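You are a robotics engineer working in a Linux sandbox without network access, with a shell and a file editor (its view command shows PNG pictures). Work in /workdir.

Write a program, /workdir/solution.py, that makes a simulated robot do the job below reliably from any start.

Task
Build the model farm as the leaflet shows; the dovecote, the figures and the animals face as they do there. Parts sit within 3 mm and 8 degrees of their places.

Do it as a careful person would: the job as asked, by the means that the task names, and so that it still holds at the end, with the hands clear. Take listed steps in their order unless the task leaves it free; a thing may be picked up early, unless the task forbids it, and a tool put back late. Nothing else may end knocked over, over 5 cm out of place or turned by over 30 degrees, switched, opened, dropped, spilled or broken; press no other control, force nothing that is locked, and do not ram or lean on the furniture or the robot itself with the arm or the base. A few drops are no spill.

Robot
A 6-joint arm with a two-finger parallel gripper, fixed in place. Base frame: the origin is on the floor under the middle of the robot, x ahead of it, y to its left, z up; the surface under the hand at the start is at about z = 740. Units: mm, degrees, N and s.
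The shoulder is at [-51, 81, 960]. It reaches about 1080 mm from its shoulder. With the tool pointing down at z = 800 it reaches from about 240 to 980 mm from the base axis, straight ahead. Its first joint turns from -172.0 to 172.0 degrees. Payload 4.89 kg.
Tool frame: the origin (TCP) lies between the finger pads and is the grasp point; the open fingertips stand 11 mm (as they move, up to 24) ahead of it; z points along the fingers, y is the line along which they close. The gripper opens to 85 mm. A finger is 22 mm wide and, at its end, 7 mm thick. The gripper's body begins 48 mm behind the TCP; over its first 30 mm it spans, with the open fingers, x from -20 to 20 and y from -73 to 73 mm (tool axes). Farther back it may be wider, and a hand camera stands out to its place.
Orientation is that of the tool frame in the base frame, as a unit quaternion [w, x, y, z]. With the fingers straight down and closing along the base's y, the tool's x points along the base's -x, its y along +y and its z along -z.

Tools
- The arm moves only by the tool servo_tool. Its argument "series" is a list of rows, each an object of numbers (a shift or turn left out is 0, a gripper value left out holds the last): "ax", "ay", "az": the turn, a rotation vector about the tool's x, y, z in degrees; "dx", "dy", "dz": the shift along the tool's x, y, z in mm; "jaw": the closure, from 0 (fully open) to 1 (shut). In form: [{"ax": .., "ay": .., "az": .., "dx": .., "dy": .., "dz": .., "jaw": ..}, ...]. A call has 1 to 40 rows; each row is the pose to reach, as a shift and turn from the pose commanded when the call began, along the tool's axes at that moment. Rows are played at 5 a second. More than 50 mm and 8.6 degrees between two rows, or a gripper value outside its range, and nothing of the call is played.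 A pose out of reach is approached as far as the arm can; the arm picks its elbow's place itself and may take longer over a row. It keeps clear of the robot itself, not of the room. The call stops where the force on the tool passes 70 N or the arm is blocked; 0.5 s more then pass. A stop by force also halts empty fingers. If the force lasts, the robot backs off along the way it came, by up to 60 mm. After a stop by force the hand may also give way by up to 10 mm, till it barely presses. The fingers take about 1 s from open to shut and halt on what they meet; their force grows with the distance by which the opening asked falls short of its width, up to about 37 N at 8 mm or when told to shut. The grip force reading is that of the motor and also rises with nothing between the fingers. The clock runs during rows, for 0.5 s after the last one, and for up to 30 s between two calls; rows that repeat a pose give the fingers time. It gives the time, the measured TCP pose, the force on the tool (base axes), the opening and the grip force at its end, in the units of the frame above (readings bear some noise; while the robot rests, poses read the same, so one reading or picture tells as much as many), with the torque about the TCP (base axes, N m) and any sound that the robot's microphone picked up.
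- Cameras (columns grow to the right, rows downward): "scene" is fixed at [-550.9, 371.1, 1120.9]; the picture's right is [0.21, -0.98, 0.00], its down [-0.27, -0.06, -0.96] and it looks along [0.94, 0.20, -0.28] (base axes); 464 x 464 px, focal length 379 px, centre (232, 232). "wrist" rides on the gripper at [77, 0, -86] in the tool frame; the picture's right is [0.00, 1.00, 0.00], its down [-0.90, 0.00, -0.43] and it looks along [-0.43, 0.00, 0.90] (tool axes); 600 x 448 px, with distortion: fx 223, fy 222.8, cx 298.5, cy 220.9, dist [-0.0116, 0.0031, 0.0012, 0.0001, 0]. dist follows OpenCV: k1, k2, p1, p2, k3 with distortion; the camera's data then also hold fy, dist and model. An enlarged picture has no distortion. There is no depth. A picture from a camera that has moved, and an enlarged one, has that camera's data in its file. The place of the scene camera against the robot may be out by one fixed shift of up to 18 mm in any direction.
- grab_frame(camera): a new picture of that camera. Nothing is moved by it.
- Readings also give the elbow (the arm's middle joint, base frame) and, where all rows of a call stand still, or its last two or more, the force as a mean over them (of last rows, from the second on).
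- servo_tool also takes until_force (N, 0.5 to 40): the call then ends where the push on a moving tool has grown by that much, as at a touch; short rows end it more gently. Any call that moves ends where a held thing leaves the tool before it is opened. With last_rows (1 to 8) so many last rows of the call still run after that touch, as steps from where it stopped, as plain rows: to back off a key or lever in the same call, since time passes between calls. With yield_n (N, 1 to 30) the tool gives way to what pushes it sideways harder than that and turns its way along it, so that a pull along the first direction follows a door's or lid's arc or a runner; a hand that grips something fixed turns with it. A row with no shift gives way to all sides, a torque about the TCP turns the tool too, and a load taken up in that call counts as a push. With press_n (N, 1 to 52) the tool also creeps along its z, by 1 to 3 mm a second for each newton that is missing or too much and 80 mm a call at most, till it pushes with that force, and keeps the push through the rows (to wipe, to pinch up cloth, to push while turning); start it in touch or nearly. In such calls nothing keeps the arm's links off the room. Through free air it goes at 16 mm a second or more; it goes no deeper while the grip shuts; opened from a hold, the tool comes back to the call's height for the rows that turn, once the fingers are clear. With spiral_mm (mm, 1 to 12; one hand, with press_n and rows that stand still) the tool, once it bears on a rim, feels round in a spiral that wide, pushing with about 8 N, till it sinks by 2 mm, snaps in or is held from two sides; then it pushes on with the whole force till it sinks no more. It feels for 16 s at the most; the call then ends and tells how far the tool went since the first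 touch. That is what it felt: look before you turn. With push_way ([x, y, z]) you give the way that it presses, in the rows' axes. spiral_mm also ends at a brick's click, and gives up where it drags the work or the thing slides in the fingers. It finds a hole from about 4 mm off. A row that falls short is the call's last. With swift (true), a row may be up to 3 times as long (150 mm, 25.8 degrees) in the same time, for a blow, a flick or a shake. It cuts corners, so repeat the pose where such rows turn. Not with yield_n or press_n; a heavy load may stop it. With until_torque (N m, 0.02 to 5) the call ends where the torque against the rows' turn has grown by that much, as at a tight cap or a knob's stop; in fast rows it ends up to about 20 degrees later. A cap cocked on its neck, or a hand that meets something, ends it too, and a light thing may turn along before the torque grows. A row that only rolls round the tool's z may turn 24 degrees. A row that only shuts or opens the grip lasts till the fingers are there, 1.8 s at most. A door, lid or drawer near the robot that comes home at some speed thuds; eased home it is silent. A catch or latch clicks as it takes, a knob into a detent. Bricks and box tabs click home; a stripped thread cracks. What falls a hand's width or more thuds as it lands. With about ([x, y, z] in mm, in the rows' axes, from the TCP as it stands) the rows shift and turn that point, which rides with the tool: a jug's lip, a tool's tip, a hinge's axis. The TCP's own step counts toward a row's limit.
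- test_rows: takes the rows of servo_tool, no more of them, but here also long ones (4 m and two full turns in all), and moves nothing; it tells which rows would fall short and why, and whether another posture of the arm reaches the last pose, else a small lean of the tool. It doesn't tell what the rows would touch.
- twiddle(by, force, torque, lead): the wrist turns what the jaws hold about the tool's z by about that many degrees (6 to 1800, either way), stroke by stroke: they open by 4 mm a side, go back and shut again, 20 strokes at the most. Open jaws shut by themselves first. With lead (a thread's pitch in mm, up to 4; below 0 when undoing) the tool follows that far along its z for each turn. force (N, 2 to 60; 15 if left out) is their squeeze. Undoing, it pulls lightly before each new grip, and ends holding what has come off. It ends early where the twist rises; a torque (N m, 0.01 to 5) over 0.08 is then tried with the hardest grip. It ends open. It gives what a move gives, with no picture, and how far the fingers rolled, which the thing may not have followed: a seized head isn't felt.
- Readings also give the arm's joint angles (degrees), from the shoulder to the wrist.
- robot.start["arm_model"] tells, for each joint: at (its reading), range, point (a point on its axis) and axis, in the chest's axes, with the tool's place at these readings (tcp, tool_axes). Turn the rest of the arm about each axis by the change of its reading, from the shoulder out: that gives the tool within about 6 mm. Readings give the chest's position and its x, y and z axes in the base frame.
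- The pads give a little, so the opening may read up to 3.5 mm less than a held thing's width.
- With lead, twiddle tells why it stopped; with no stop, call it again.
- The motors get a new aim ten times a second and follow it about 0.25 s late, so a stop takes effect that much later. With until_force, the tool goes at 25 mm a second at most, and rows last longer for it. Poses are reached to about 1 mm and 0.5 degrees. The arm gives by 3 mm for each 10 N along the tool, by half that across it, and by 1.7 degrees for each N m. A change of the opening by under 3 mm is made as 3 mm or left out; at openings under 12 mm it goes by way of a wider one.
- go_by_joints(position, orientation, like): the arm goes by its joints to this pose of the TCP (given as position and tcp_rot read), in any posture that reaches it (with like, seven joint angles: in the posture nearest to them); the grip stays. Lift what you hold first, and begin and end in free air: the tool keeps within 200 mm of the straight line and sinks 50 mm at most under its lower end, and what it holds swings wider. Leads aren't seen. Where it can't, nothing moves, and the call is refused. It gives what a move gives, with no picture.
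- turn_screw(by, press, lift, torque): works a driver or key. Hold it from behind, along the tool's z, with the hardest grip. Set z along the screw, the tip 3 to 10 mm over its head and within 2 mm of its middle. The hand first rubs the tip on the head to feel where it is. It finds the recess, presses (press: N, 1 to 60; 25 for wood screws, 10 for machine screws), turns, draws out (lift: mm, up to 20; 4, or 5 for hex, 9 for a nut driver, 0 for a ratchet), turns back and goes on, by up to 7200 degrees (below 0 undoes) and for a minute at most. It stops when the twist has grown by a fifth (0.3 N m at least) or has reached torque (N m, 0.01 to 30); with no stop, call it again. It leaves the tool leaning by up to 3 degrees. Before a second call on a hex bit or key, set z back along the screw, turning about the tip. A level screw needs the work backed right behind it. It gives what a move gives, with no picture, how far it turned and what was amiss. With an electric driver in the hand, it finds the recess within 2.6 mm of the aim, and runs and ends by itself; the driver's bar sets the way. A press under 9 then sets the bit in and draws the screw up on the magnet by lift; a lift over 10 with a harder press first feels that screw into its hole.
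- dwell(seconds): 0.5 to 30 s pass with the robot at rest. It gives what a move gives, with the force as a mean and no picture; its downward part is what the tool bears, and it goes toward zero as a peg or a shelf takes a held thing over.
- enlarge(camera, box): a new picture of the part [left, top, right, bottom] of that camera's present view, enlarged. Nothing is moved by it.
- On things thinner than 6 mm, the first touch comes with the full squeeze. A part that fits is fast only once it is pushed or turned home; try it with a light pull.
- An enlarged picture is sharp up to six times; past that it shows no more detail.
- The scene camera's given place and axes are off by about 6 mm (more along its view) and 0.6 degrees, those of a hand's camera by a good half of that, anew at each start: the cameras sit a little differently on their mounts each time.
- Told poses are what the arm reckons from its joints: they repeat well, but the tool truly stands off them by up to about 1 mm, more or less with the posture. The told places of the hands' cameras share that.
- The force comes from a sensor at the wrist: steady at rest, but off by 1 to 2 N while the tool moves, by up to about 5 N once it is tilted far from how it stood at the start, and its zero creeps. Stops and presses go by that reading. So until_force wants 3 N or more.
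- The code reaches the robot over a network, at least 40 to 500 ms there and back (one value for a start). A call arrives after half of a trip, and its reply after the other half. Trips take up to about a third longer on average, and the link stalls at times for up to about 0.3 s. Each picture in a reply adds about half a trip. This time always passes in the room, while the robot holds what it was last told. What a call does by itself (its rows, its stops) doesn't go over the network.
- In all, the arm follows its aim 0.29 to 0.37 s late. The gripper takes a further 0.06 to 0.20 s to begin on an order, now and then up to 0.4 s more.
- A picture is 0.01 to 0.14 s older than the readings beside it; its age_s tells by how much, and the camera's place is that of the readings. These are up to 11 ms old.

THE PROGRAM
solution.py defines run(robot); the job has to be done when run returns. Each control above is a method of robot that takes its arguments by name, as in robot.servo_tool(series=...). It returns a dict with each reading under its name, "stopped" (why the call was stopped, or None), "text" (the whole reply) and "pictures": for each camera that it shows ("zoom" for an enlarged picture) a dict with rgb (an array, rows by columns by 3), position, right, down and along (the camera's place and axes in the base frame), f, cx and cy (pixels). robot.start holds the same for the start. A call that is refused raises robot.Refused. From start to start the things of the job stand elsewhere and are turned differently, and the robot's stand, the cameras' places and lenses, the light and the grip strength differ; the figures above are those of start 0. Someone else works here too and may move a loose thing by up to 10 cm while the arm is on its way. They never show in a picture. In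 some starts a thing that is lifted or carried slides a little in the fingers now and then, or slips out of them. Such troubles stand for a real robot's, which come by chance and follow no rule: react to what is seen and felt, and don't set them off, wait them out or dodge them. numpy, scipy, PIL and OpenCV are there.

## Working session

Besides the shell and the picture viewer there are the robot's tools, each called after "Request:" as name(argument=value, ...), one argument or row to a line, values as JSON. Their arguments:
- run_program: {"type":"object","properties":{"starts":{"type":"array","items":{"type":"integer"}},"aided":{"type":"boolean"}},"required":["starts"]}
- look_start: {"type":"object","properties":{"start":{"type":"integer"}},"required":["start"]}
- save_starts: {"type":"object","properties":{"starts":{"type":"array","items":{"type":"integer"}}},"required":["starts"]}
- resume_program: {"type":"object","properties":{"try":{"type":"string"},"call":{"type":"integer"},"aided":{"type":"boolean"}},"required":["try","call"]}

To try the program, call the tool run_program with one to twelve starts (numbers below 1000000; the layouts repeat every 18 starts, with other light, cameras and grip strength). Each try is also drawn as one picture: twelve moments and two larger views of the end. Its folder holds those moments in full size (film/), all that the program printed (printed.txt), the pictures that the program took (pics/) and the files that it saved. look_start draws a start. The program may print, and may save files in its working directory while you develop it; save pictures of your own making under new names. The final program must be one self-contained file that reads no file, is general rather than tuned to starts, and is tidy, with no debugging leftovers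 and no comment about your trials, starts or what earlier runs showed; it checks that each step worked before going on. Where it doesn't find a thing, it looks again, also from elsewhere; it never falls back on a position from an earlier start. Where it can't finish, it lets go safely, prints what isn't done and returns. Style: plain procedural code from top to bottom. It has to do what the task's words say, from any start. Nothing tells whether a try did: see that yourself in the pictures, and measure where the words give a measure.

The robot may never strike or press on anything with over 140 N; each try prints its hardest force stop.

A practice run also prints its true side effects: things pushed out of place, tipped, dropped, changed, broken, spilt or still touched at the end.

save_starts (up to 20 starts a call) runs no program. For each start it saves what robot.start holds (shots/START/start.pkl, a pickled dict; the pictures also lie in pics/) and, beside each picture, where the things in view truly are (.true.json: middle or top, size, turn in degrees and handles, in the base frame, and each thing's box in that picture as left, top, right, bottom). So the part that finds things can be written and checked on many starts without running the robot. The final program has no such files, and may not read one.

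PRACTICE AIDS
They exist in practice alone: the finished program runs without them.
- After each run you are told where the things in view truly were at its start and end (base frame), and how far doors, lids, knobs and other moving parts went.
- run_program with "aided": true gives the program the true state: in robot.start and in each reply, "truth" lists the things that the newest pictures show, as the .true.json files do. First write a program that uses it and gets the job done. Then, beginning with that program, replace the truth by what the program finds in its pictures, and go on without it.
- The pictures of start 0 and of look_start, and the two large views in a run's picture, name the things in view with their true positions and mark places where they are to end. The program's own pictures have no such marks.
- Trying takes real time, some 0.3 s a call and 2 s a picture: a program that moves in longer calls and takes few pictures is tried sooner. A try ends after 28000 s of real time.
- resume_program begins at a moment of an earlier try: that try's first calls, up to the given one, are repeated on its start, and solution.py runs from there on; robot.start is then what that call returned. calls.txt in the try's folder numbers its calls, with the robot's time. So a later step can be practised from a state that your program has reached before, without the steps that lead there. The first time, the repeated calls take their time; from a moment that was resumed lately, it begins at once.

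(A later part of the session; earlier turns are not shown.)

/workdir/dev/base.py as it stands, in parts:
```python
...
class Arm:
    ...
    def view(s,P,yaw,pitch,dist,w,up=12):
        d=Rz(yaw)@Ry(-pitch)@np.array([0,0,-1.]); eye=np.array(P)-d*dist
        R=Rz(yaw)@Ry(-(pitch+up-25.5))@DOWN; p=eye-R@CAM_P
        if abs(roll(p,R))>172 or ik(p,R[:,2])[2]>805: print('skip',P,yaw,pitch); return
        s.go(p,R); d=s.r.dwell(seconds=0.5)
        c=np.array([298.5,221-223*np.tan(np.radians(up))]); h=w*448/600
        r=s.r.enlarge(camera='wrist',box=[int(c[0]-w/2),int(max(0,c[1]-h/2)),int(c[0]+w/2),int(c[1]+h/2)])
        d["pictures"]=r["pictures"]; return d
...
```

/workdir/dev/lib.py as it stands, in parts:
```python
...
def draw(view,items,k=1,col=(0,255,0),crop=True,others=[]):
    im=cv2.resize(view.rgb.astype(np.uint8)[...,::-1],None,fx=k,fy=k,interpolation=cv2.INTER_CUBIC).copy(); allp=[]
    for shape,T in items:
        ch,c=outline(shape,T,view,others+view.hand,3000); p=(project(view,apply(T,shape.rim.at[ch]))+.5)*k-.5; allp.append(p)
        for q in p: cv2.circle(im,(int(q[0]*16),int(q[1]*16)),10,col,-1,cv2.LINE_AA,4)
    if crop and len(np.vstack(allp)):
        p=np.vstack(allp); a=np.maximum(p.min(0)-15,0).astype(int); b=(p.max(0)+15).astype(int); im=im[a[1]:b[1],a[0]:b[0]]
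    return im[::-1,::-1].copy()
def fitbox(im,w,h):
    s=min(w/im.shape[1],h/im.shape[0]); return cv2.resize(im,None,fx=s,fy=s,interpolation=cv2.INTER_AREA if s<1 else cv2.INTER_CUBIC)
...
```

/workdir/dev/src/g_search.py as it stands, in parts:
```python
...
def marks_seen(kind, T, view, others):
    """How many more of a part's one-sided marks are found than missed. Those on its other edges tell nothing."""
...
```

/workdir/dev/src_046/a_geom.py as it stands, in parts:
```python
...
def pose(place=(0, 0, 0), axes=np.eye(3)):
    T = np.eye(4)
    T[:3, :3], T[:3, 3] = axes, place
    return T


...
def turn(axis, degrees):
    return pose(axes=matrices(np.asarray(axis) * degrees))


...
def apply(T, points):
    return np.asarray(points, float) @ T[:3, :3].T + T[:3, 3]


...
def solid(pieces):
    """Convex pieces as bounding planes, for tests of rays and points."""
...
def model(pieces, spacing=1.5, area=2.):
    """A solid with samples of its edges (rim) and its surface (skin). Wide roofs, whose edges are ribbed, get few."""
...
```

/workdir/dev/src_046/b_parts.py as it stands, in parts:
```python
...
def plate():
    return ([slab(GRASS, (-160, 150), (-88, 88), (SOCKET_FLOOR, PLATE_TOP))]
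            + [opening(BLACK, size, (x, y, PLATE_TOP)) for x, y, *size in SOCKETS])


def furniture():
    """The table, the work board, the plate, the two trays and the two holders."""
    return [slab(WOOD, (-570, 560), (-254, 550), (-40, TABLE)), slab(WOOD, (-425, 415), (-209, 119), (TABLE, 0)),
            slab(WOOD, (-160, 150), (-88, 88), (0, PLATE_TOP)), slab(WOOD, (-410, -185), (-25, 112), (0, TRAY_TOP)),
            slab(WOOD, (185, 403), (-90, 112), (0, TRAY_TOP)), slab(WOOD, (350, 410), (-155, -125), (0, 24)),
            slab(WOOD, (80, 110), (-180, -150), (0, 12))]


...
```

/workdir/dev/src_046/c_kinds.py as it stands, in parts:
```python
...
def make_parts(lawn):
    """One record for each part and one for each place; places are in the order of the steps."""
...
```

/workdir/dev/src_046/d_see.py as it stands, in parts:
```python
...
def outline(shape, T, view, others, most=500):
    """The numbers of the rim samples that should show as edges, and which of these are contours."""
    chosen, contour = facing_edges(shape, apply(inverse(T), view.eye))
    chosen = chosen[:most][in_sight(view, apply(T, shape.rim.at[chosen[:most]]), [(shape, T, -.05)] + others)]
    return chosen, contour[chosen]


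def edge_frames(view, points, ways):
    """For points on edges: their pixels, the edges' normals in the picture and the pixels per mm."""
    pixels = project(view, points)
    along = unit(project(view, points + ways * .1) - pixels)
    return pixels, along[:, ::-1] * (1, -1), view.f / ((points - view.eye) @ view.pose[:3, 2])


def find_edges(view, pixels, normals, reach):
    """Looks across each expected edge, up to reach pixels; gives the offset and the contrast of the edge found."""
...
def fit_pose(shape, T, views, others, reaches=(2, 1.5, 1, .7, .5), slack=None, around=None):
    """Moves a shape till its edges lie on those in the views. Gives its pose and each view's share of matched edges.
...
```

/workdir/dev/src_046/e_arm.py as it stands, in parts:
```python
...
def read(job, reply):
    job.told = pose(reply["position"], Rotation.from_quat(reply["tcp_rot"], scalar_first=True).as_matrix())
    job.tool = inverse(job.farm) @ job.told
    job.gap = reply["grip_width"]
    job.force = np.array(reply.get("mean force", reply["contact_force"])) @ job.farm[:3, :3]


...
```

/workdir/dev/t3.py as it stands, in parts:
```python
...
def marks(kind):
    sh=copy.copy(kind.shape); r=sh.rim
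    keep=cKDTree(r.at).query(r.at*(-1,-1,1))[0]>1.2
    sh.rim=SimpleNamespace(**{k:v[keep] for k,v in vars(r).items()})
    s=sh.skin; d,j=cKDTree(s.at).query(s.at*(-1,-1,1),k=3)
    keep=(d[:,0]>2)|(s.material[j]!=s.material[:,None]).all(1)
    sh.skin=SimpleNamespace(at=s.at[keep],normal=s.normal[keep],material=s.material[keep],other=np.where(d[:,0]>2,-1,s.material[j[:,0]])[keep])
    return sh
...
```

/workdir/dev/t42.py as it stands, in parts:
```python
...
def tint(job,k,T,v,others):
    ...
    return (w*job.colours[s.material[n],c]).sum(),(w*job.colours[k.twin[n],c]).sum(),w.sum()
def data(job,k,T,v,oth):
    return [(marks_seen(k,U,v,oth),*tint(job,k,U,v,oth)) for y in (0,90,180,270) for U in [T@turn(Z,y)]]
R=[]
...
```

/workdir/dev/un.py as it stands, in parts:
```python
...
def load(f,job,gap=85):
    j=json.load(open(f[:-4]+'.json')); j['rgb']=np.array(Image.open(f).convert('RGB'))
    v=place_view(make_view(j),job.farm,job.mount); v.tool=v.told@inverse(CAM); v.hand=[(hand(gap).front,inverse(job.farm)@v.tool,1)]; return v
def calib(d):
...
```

View /workdir/dev/m2.png

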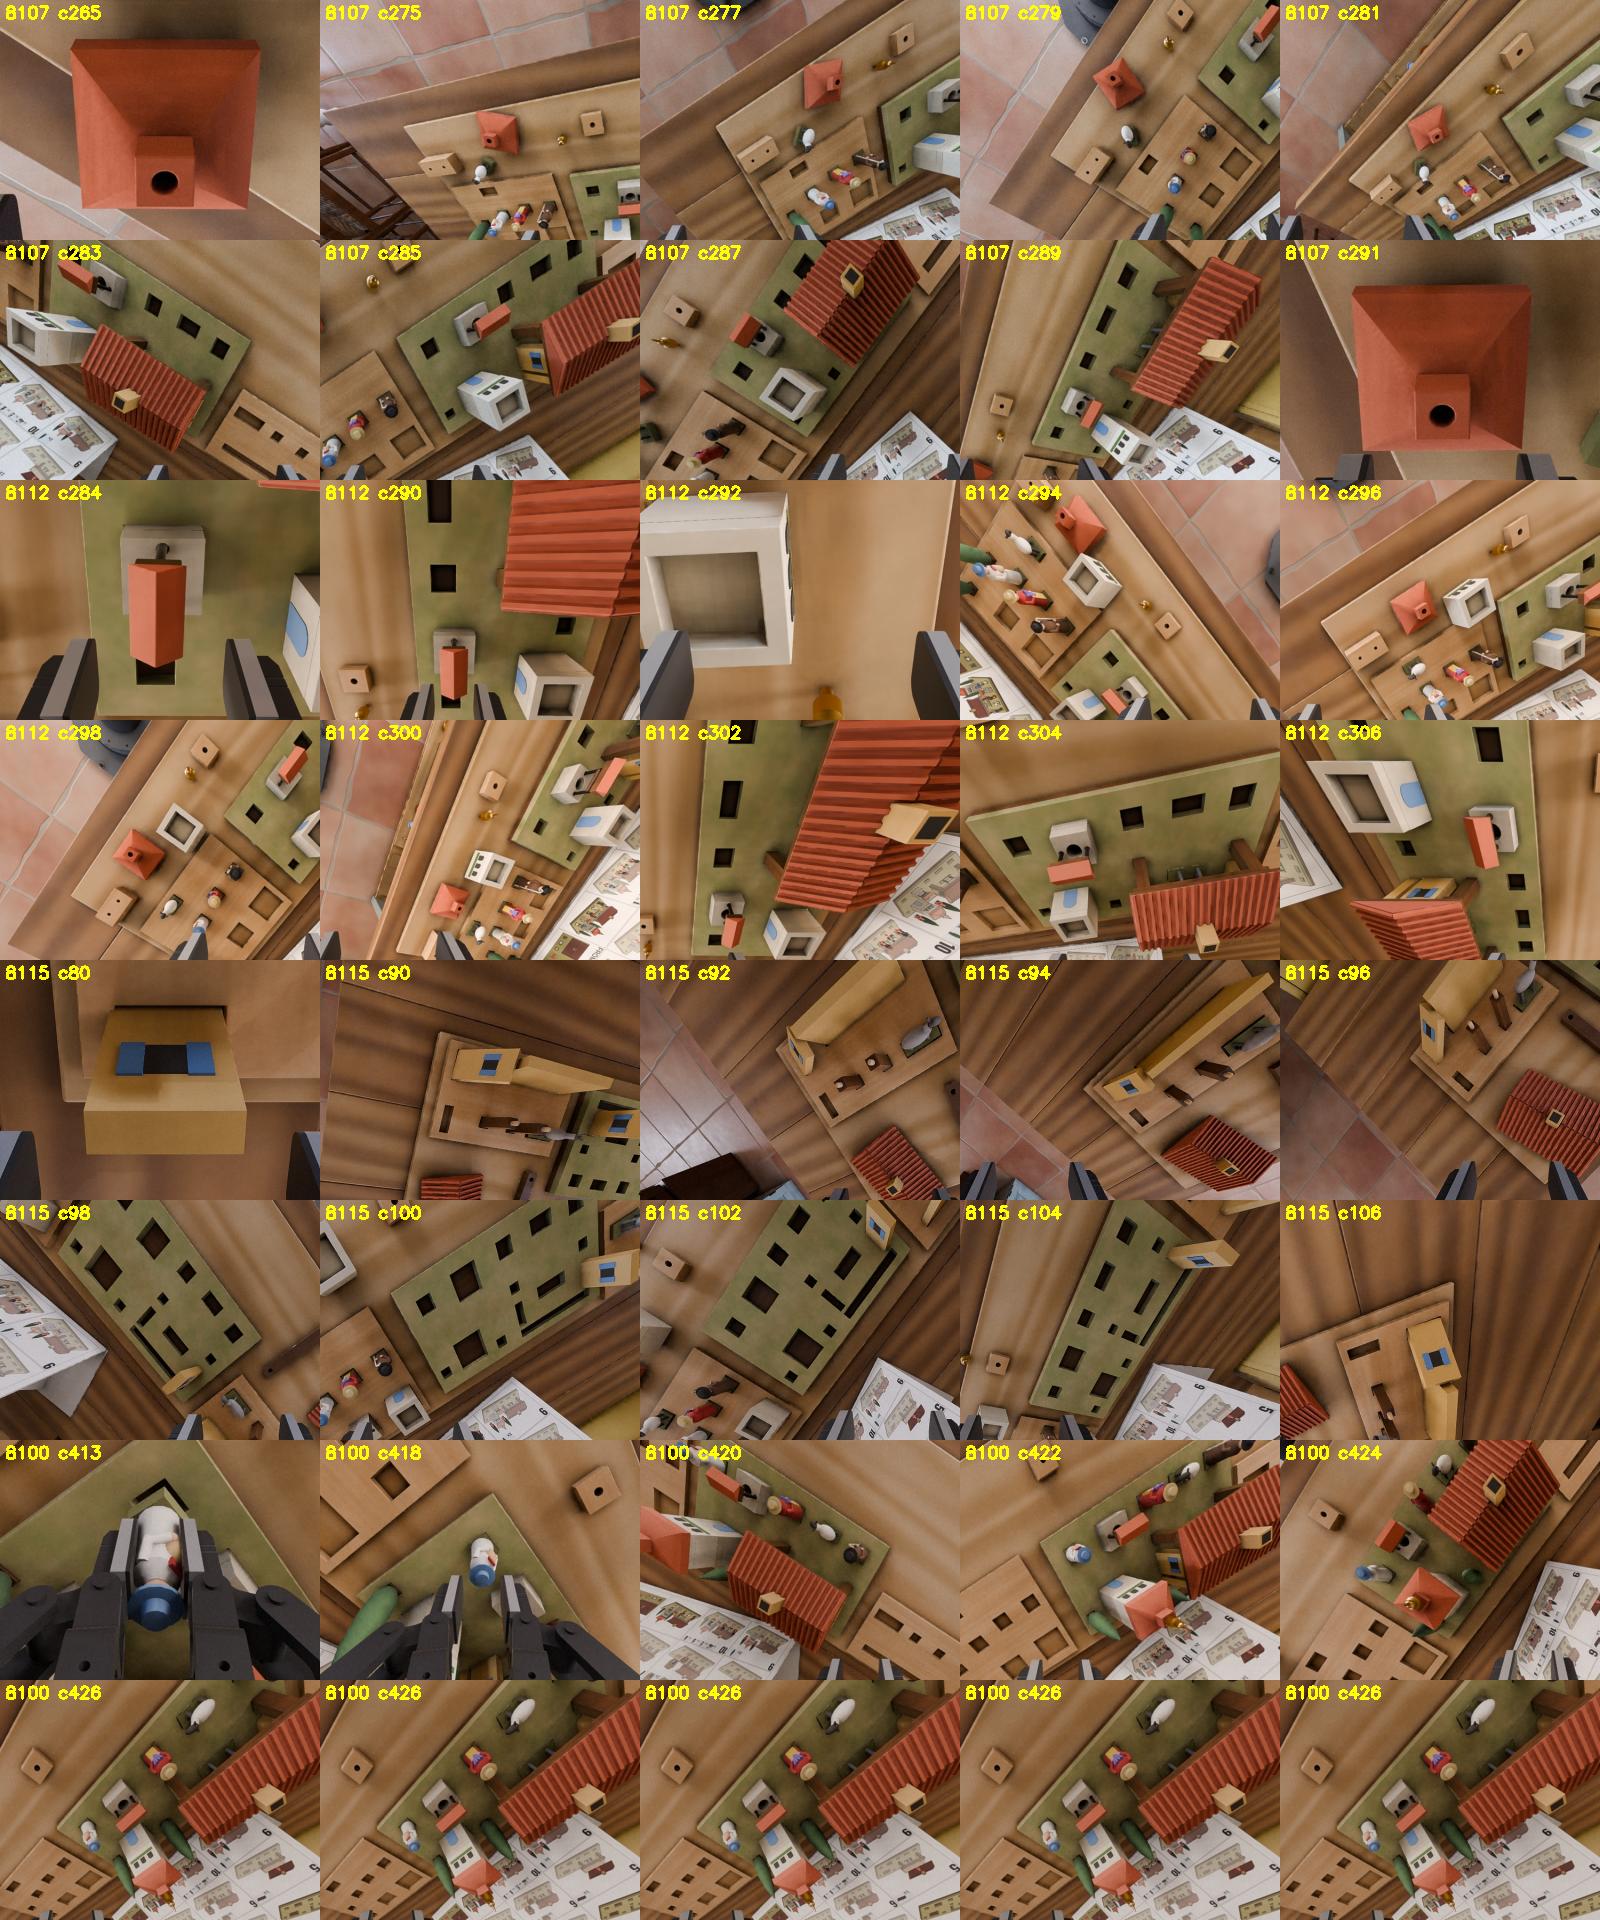

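View /workdir/dev/m3.png

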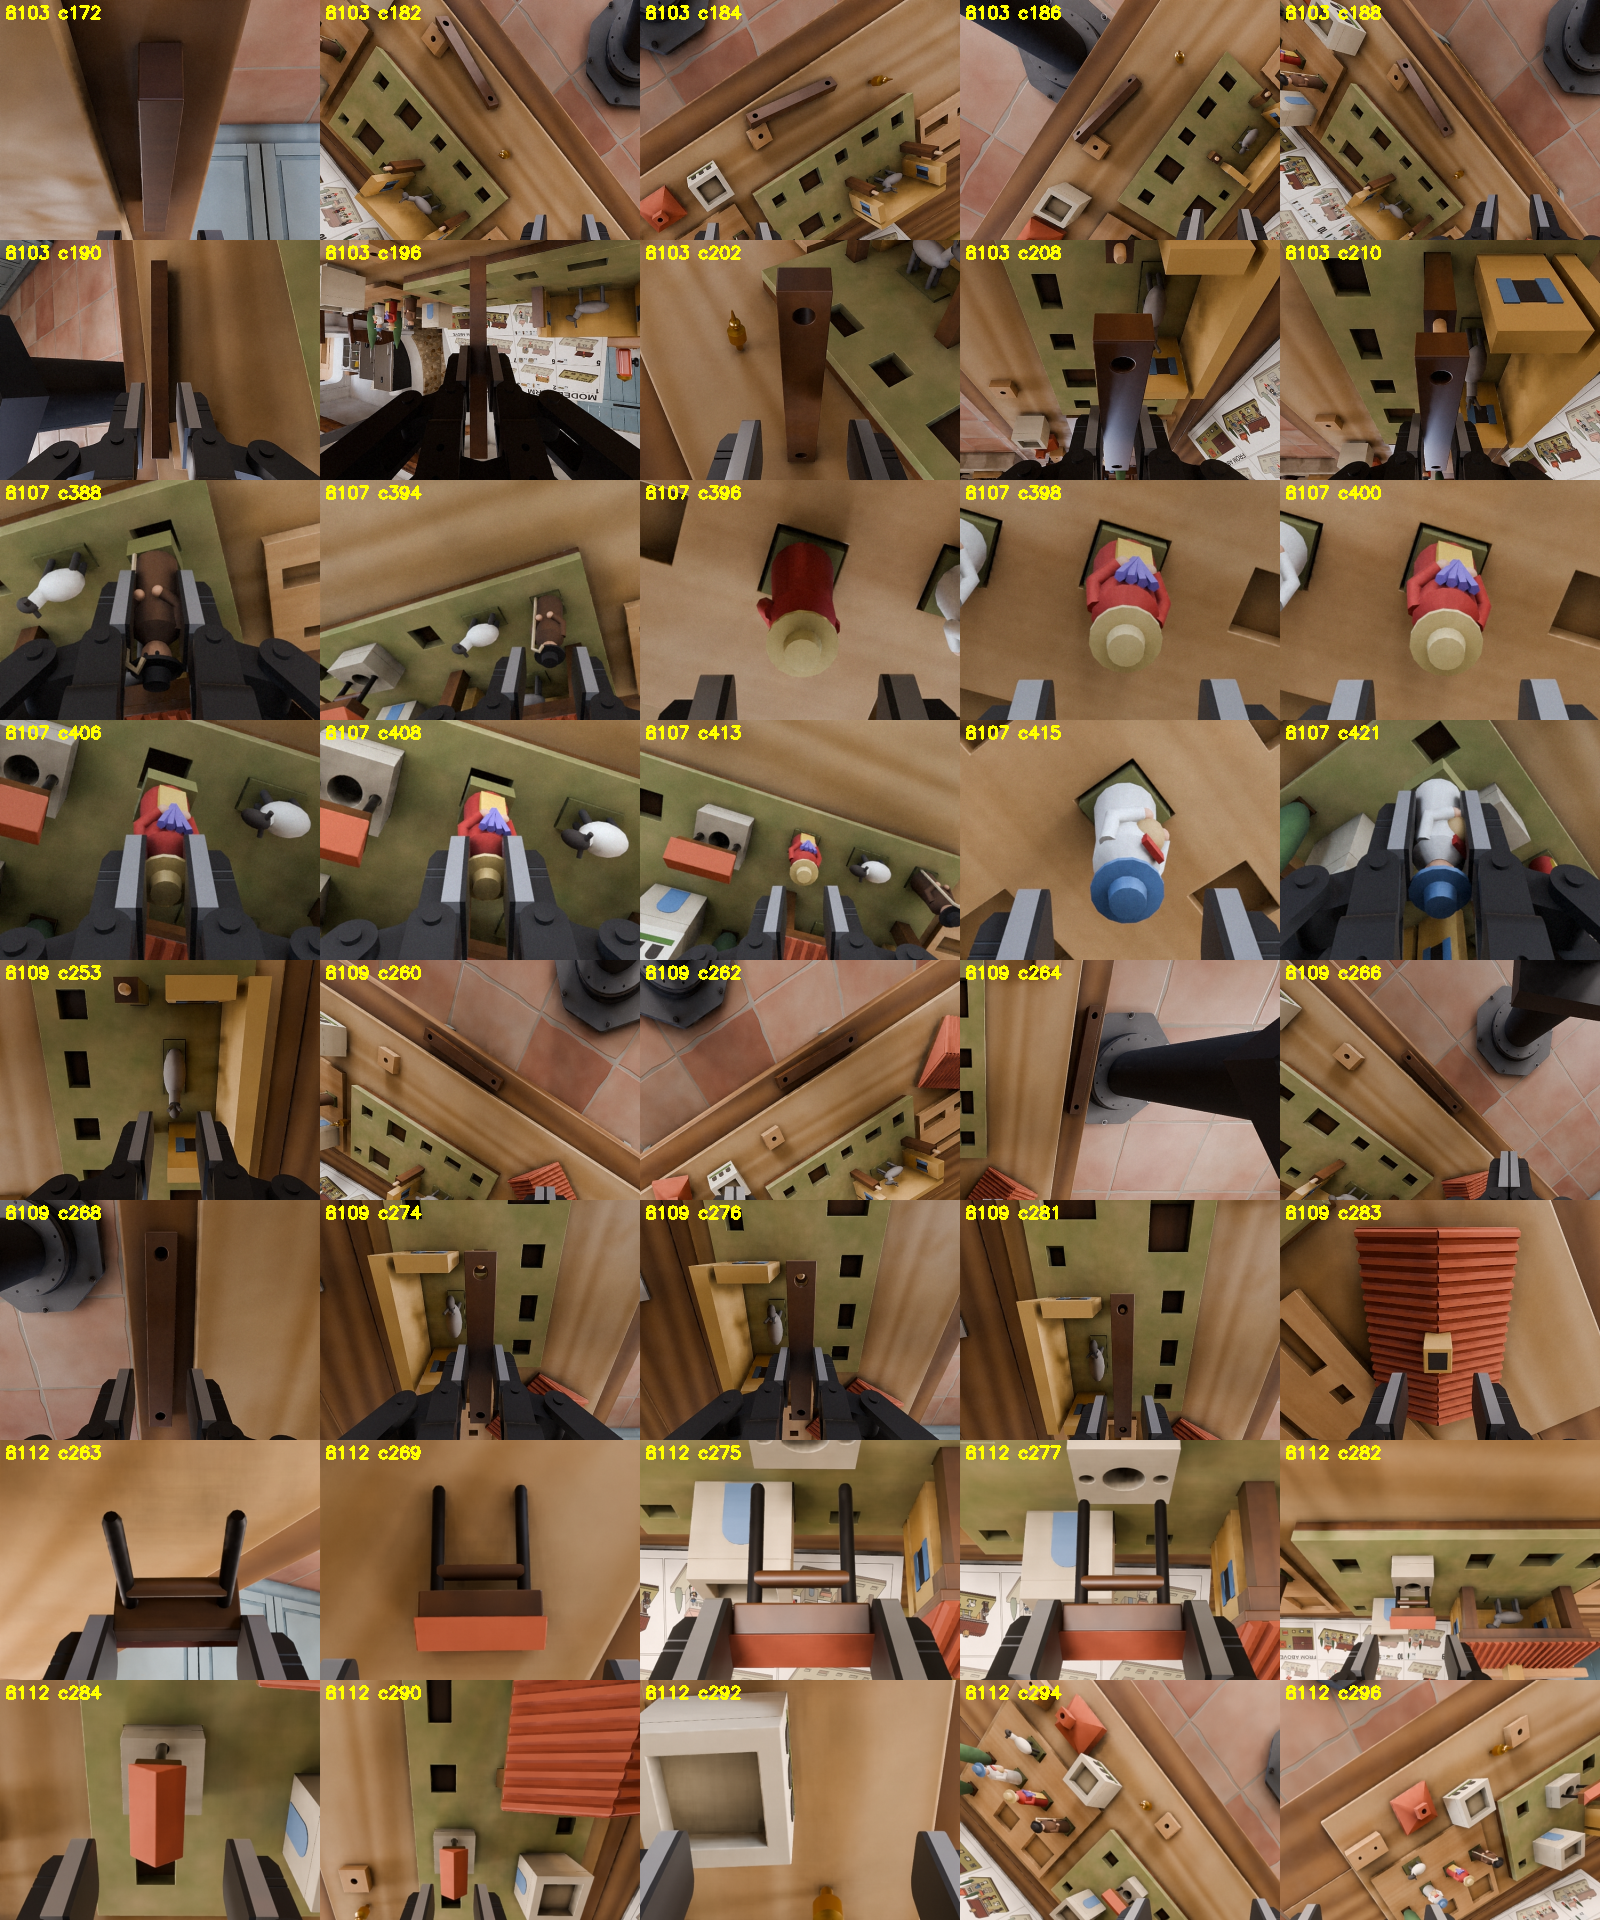

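```bash
cd /workdir/dev; python - <<'E'
t=open('t42.py').read()
t=t.replace("def data(job,k,T,v,oth):\n    return [(marks_seen(k,U,v,oth),*tint(job,k,U,v,oth))",'''def hits(kind,T,view,others):
    rim, chosen = kind.shape.rim, outline(kind.shape, T, view, others + view.hand, 1500)[0]
    marked = kind.marks[chosen]
    if marked.sum() < 4 or marked.all(): return 0,0,0,0
    pixels, normals, scale = edge_frames(view, apply(T, rim.at[chosen]), rim.way[chosen] @ T[:3, :3].T)
    offset, contrast = find_edges(view, pixels, normals, max(1.5, 1.2 * scale.mean()))
    use=marked & (cdist(pixels, pixels[~marked]).min(1) > np.maximum(2, 1.3 * scale)); near=np.abs(offset) < np.maximum(1, .6 * scale)
    return use.sum(),*[(near*np.clip(contrast / c - d, 0, 1))[use].sum() for c,d in ((.06,.15),(.06,.7),(.1,.5))]
def data(job,k,T,v,oth):
    return [(*hits(k,U,v,oth),*tint(job,k,U,v,oth))''')
open('t45.py','w').write(t)
E
OMP_NUM_THREADS=1 timeout 570 python t45.py f4a.pkl ../runs/04[0456]_* | tail -1
```

```text
../runs/046_start8115 1184
```

```bash
cd /workdir/dev; OMP_NUM_THREADS=1 timeout 570 python t45.py f4b.pkl ../runs/03[12]_* | tail -1; cat > t46.py <<'E'
import pickle, numpy as np, collections
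np.set_printoptions(suppress=True,linewidth=200,precision=1)
R=sum((pickle.load(open(f'f4{x}.pkl','rb')) for x in 'ab'),[])
R=[r for r in R if not (r[0]=='start7202' and r[2]=='flower seller' and r[4]==1 and 470<r[1]<500)]
R=[r for r in R if not (r[2]=='dovecote loft' and r[4]==0 and r[0] in('start5414','start6309','start7202')) and not (r[2]=='donkey' and r[3]=='many' and r[4]==1)]
for run,c,name,how,stage,D in R:
    D=D.sum(0); m=D[:,1]-.4*D[:,0]
    if m[1:].max()>m[0]+7: print(run,c,name,how,stage,m,'n',D[:,0],'strict',D[:,2]-.4*D[:,0],D[:,3]-.4*D[:,0],'col',D[:,4]-D[:,5])
names=sorted({r[2] for r in R})
for col,base in ((1,.4),(1,.5),(1,.6),(2,.3),(2,.4),(3,.3),(3,.4)):
  print('measure',col,'base',base)
  for how in ('one','many'):
    row=[]
    for name in names:
        D=np.array([r[5].sum(0) for r in R if r[2]==name and r[3]==how]); m=D[...,col]-base*D[...,0]; g=m[:,0]-m[:,1:].max(1)
        row.append(f"{name[:4]+name[-1]} {g.min():5.1f} {(g>8).mean():.2f}")
    print('  ',how.ljust(4),' | '.join(row))
E
python t46.py
```

```text
../runs/032_start5417 560
start6306 402 sheep one 1 [ 2.   8.5  2.1 10.1] n [60. 81. 58. 51.] strict [-12.1 -14.2  -8.9  -2.1] [-15.1 -23.3 -13.5  -7.4] col [ 23.   62.4  19.5 168.6]
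start6315 399 flower seller one 1 [  2.4  -8.2 -12.   10.2] n [ 4. 68. 96. 69.] strict [  2.4 -16.8 -26.8   1.8] [  2.4 -18.4 -28.1  -2.4] col [   7.9   -0.9 -106.9  -45.7]
start7202 433 sheep one 1 [-3.5  5.7  5.4  1. ] n [61. 78. 60. 48.] strict [-16.  -19.3 -11.5 -11.2] [-18.8 -24.6 -16.9 -14.5] col [ 30.5   2.1  19.  183.5]
start7202 457 flower seller one 0 [ 1.4  4.4 11.9  5.4] n [ 4. 68. 95. 68.] strict [  1.4  -3.8 -21.  -11.6] [  1.4  -7.5 -25.8 -16.6] col [  15.7  -16.8 -251.8  -51.3]
start7202 461 flower seller one 0 [ 1.4  4.6 11.4  7. ] n [ 4. 66. 94. 66.] strict [  1.4  -3.8 -20.5  -9.4] [  1.4  -9.7 -25.9 -15.4] col [  15.   -15.5 -239.1  -54.4]
start7202 463 flower seller one 0 [0.4 4.5 7.7 8.3] n [ 4. 66. 93. 67.] strict [  0.4  -3.5 -21.  -10.6] [  0.4  -8.4 -25.4 -16. ] col [  15.   -14.3 -237.6  -53.5]
start7208 379 flower seller one 0 [1.4 2.4 8.4 9.8] n [ 4. 69. 96. 68.] strict [  1.4  -7.2 -25.   -5.6] [  1.4  -8.7 -30.3  -8.5] col [  14.1  -25.1 -249.2  -58.5]
start7208 283 hen keeper one 1 [ 0.2  0.6 -0.9  8.8] n [ 3.  1. 34. 36.] strict [-0.6  0.6 -8.9 -5.8] [ -0.9   0.6 -10.5 -10.9] col [ 0.   0.  -4.8 -0. ]
start8103 272 dovecote foot one 1 [-9.3  0.   0.  -0.3] n [32.  0.  0.  1.] strict [-12.6   0.    0.   -0.4] [-12.8   0.    0.   -0.4] col [ 0.  0.  0. -8.]
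start8107 396 flower seller one 0 [ 1.4  3.1 20.2  7.6] n [ 4. 68. 93. 64.] strict [  1.4  -4.2 -14.9  -6.4] [  1.1  -6.7 -25.4 -11.8] col [  15.5  -20.7 -245.6  -54.5]
start8109 78 dovecote loft one 0 [ 1.6  0.   0.  42.2] n [16.  0.  0. 92.] strict [ 1.6  0.   0.  42.2] [ 1.6  0.   0.  42.2] col [-12.4   0.    0.  -29.4]
start8112 308 dovecote foot one 1 [ 0.   0.  22.2  0. ] n [ 0.  0. 37.  0.] strict [ 0.   0.  19.4  0. ] [ 0.   0.  13.3  0. ] col [  0.    0.  -12.3   0. ]
measure 1 base 0.4
   one  donky  -6.2 0.79 | dovet -22.2 0.87 | dovet -40.6 0.12 | flowr -18.8 0.66 | hen r  -8.6 0.74 | sheep  -9.3 0.97 | shepd  -2.6 0.80
   many donky 193.0 1.00 | dovet  79.4 1.00 | dovet  27.4 1.00 | flowr  42.9 1.00 | hen r  25.4 1.00 | sheep 102.3 1.00 | shepd  22.1 1.00
measure 1 base 0.5
   one  donky  -3.7 0.79 | dovet -18.5 0.87 | dovet -33.0 0.11 | flowr  -9.9 0.74 | hen r  -5.3 0.65 | sheep  -9.0 0.97 | shepd  -1.7 0.76
   many donky 192.1 1.00 | dovet  67.0 1.00 | dovet  14.7 1.00 | flowr  40.5 1.00 | hen r  23.2 1.00 | sheep 105.0 1.00 | shepd  21.7 1.00
measure 1 base 0.6
   one  donky  -4.3 0.80 | dovet -15.7 0.84 | dovet -25.4 0.10 | flowr -10.8 0.70 | hen r  -2.0 0.23 | sheep  -9.8 0.97 | shepd  -4.4 0.77
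   many donky 191.2 1.00 | dovet  54.6 1.00 | dovet   2.0 0.99 | flowr  38.1 1.00 | hen r  20.5 1.00 | sheep 105.2 1.00 | shepd  21.3 1.00
measure 2 base 0.3
   one  donky  -3.6 0.80 | dovet -23.1 0.88 | dovet -48.2 0.14 | flowr  -8.4 0.72 | hen r  -1.0 0.75 | sheep  -9.1 0.97 | shepd  -9.2 0.75
   many donky 248.7 1.00 | dovet  90.5 1.00 | dovet  48.6 1.00 | flowr  63.9 1.00 | hen r  26.6 1.00 | sheep 119.8 1.00 | shepd  26.5 1.00
measure 2 base 0.4
   one  donky  -5.7 0.80 | dovet -19.4 0.87 | dovet -40.6 0.11 | flowr -14.7 0.79 | hen r  -1.7 0.66 | sheep -10.0 0.97 | shepd -15.0 0.80
   many donky 251.1 1.00 | dovet  78.1 1.00 | dovet  35.9 1.00 | flowr  61.5 1.00 | hen r  23.7 1.00 | sheep 122.5 1.00 | shepd  26.9 1.00
measure 3 base 0.3
   one  donky  -4.9 0.80 | dovet -17.0 0.87 | dovet -48.2 0.14 | flowr -14.9 0.74 | hen r  -1.3 0.72 | sheep  -6.8 0.97 | shepd -13.8 0.78
   many donky 229.7 1.00 | dovet  46.4 1.00 | dovet  52.7 1.00 | flowr  69.1 1.00 | hen r  22.3 1.00 | sheep 122.2 1.00 | shepd  26.2 1.00
measure 3 base 0.4
   one  donky  -7.0 0.80 | dovet -13.3 0.84 | dovet -40.6 0.11 | flowr -23.2 0.85 | hen r  -2.1 0.41 | sheep  -7.7 0.97 | shepd -19.6 0.81
   many donky 231.5 1.00 | dovet  31.3 1.00 | dovet  40.0 1.00 | flowr  65.9 1.00 | hen r  19.4 1.00 | sheep 122.9 1.00 | shepd  26.6 1.00
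```

```bash
cd /workdir/dev; cat > t47.py <<'E'
from un import *
parts,places=make_parts(model(plate(),area=1e4)); K={p.kind.name:p.kind for p in parts}
F=[(solid(furniture()),np.eye(4),-.1)]
ims=[]
for d,c,name,at,y in (('046_start8109',78,'dovecote loft',(200,-150,0),270),('040_start6309',86,'dovecote loft',(200,-150,0),270),('046_start8112',308,'dovecote foot',(80,45,10),180),('032_start5414',100,'dovecote loft',(200,-150,0),90)):
    job,R=calib('/workdir/runs/'+d); k=K[name]; v=load(R[c],job,40)
    T,sh=fit_pose(k.shape,pose(at),[v],F,(2.5,1.5,1,.7),(1.5,1.5,.3,.3,.3,2)); print(sh,v.eye-at)
    for yy in (0,y): ims.append(fitbox(draw(v,[(k.shape,T@turn(Z,yy))],k=3),390,450))
H=max(i.shape[0] for i in ims); W=max(i.shape[1] for i in ims)
ims=[np.pad(i,((0,H-i.shape[0]),(0,W-i.shape[1]),(0,0))) for i in ims]
cv2.imwrite('m1.png',np.vstack([np.hstack(ims[:4]),np.hstack(ims[4:])]))
E
python t47.py
```

```text
[0.96] [-32.71 -30.87 245.32]
[0.9] [-31.5  -32.64 252.65]
[0.91] [  5.52  28.91 275.48]
[0.86] [ 32.85 -63.03 257.61]
```

View /workdir/dev/m1.png

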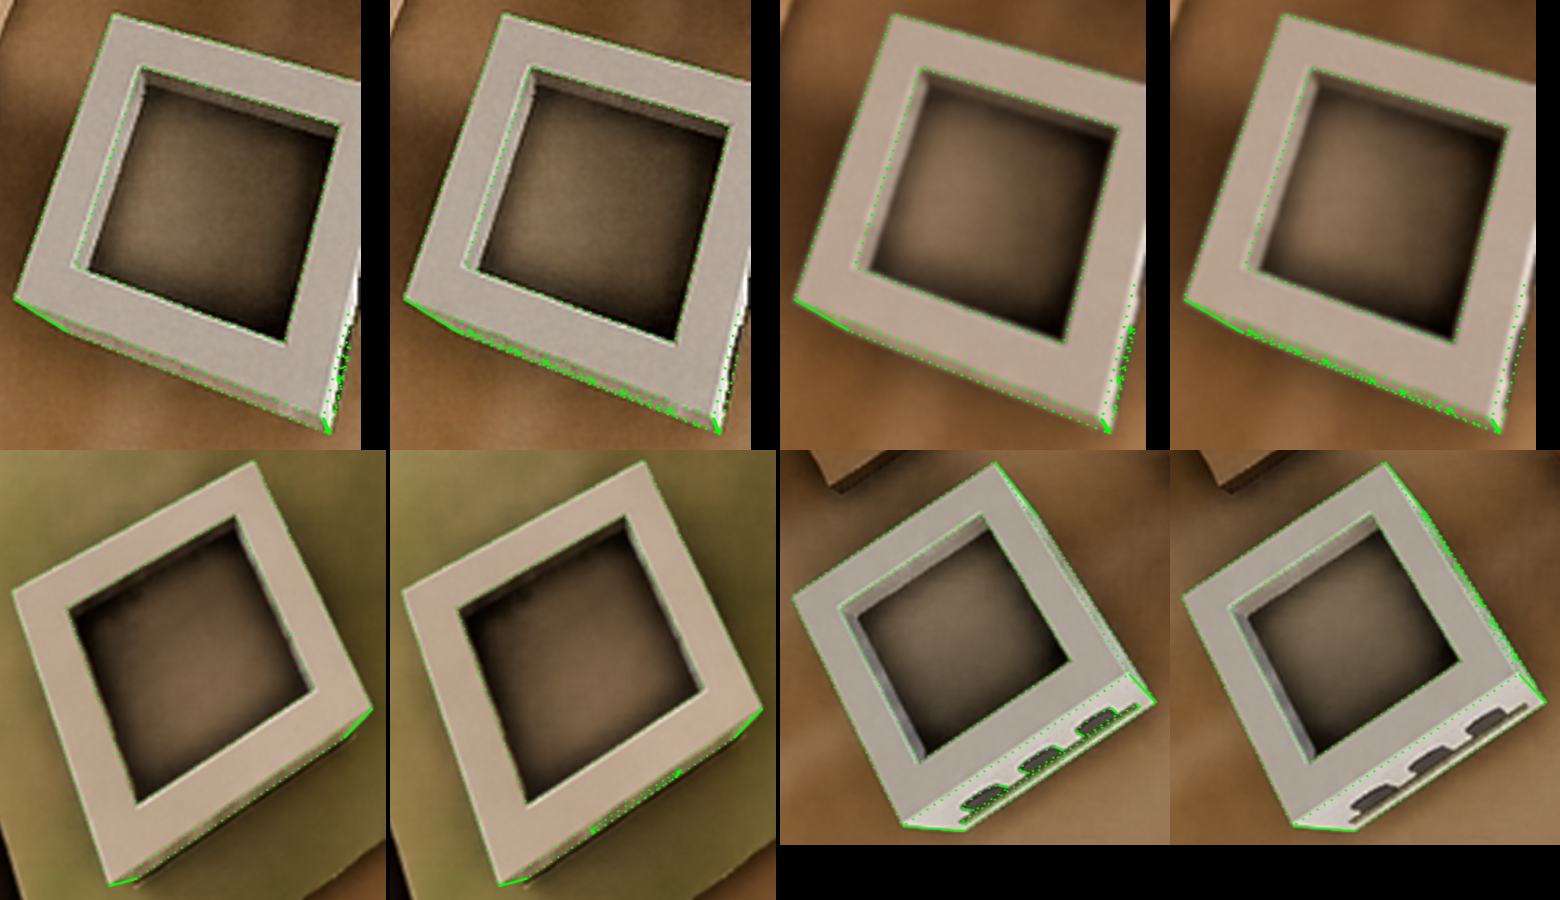

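```bash
cd /workdir/dev; cmp final_046.py ../solution.py && echo same; grep -n "def marks_seen" -A70 src/g_search.py; ls; wc -l ../solution.py
```

```text
same
147:def marks_seen(kind, T, view, others):
148-    """How many more of a part's one-sided marks are found than missed. Those on its other edges tell nothing."""
149-    rim, chosen = kind.shape.rim, outline(kind.shape, T, view, others + view.hand, 1500)[0]
150-    marked = kind.marks[chosen]
151-    if marked.sum() < 4 or marked.all():
152-        return 0
153-    pixels, normals, scale = edge_frames(view, apply(T, rim.at[chosen]), rim.way[chosen] @ T[:3, :3].T)
154-    offset, contrast = find_edges(view, pixels, normals, max(1.5, 1.2 * scale.mean()))
155-    found = (np.abs(offset) < np.maximum(1, .6 * scale)) * np.clip(contrast / .06 - .15, 0, 1)
156-    return (found - .4)[marked & (cdist(pixels, pixels[~marked]).min(1) > np.maximum(2, 1.3 * scale))].sum()
157-
158-
159-def true_facing(kind, T, views, others):
160-    """Of the quarter turns of a pose, the one that the part's one-sided marks bear out best. A single view needs
161-    clearer signs to overrule the pose, since shading can pass for marks."""
162-    if len(kind.alike) > 1:
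163-        return T
164-    poses = [T @ turn(Z, yaw) for yaw in (0, 90, 180, 270)]
165-    merits = [sum(marks_seen(kind, U, view, others) for view in views) for U in poses]
166-    return poses[np.argmax(np.add(merits, (8 if len(views) > 1 else 16, 0, 0, 0)))]
167-
168-
169-def lower(job, kind, poses):
170-    """Lets each pose down till the part touches what lies below."""
171-    poses[:, 2, 3] -= headroom([job.heights], poses, kind.cloud[:len(kind.corners) + 70])[0]
172-    return poses
173-
174-
175-def tumble(kind, count):
176-    """Random ways in which the part may lie, some of them leaning."""
177-    leans = RANDOM.normal(size=(count, 3)) * (14, 14, 0) * (RANDOM.random((count, 1)) < .35)
178-    yaws = RANDOM.uniform(0, 360, (count, 1)) * Z
179-    poses = np.array([turn_onto(down, -Z) for down in kind.lies])
180-    poses = poses[RANDOM.integers(len(poses), size=count) * (RANDOM.random(count) < .8)]
181-    poses[:, :3, :3] = matrices(leans) @ matrices(yaws) @ poses[:, :3, :3]
182-    return poses
183-
184-
185-def scatter(job, kind, views, region, count):
186-    """Random resting poses that put some spot of the part where the views show edges and its colour."""
187-    x, y = (a.ravel() for a in np.meshgrid(*[np.arange(low, high, 5.) for low, high in region]))
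188-    ground = np.c_[x, y, job.heights.take(cells(np.c_[x, y]))]
189-    points = np.vstack([ground + Z * height for height in (6, 18, 36)])
190-    spots = RANDOM.integers(SPOTS, size=count)
191-    materials, numbers = np.unique(kind.shape.skin.material[spots], return_inverse=True)
192-    total, seen = np.zeros((len(materials), len(points))), np.ones(len(points))
193-    for view in views:
194-        pixels = pixel_numbers(view, project(view, points))
195-        shown = np.flatnonzero(view.codes.take(pixels) != BLANK)
196-        total[:, shown] += (job.colours[materials[:, None], view.codes.take(pixels[shown])]
197-                            + 20 * np.minimum(view.density.take(pixels[shown]), .1) - 1)
198-        seen[shown] += 1
199-    poses = tumble(kind, count)
200-    poses[:, :3, 3] = -np.einsum("pij,pj->pi", poses[:, :3, :3], kind.shape.skin.at[spots])
201-    for number, chance in enumerate(np.exp(2.5 * (total + 1) / seen) * (seen > 1) + 1e-9):
202-        poses[numbers == number, :3, 3] += RANDOM.choice(points, (numbers == number).sum(), p=chance / chance.sum())
203-    return lower(job, kind, poses)
204-
205-
206-def jiggle(kind, poses, size):
207-    """Random changes of the poses: mostly small, now and then a quarter or half turn or a wholly new way to lie."""
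208-    count = len(poses)
209-    sizes = size * RANDOM.choice((.3, .6, 1), (count, 1))
210-    levers = np.maximum(np.ptp(kind.corners, axis=0)[[[1, 0, 0], [2, 2, 1]]].max(0) / 2, 12)
211-    turns = RANDOM.normal(size=(count, 3)) * sizes * 50 / levers
212-    turns = np.einsum("pij,pj->pi", poses[:, :3, :3], turns)
213-    turns[RANDOM.random(count) < .5, :2] = 0
214-    axes = np.eye(3)[RANDOM.integers(3, size=count)]
215-    flips = axes * RANDOM.choice((0, 90, 180, 270), (count, 1), p=(.85, .04, .07, .04))
216-    moved = poses.copy()
217-    moved[:, :3, :3] = matrices(turns) @ poses[:, :3, :3] @ matrices(flips)
__pycache__
a.out
around.py
b.out
base.py
build.py
cal3.npy
chk.py
col.out
col.pkl
col.py
colfit.py
dtrace.py
e1.py
e2.py
e3.py
e4.py
ed.py
ends.py
f3a.pkl
f3b.pkl
f3c.pkl
f4a.pkl
f4b.pkl
facing.pkl
facing2.pkl
fin.py
final_031.py
final_040.py
final_044.py
final_046.py
geo.py
hc.py
lib.py
lint.py
m1.png
m2.png
m3.png
m4.png
meas.py
mkref.py
mont.py
odd.sh
p_a.out
p_b.out
pl.py
plate.py
pt.sh
recal.pkl
recal.py
ref
ref_bak
seq.py
show.py
sm.py
src
src_023
src_025
src_028
src_030
src_038
src_040
src_044
src_046
st.py
t1.py
t10.py
t11.py
t11b.py
t12.py
t13.py
t14.py
t15.py
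t16.py
t17.py
t18.py
t19.py
t2.py
t20.py
t21.py
t22.py
t23.py
t24.py
t25.py
t26.py
t27.py
t28.py
t29.py
t3.py
t30.py
t31.py
t32.py
t33.py
t34.py
t35.py
t36.py
t37.py
t38.py
t39.py
t4.py
t40.py
t41.py
t42.py
t43.py
t44.py
t45.py
t46.py
t47.py
t5.py
t6.py
t7.py
t8.py
t9.py
tr.py
tune.out
tune.py
un.py
x_cal.py
x_can.py
x_can2.py
x_can3.py
x_cyp.py
x_fine.py
x_probe.py
x_survey.py
2132 ../solution.py
```

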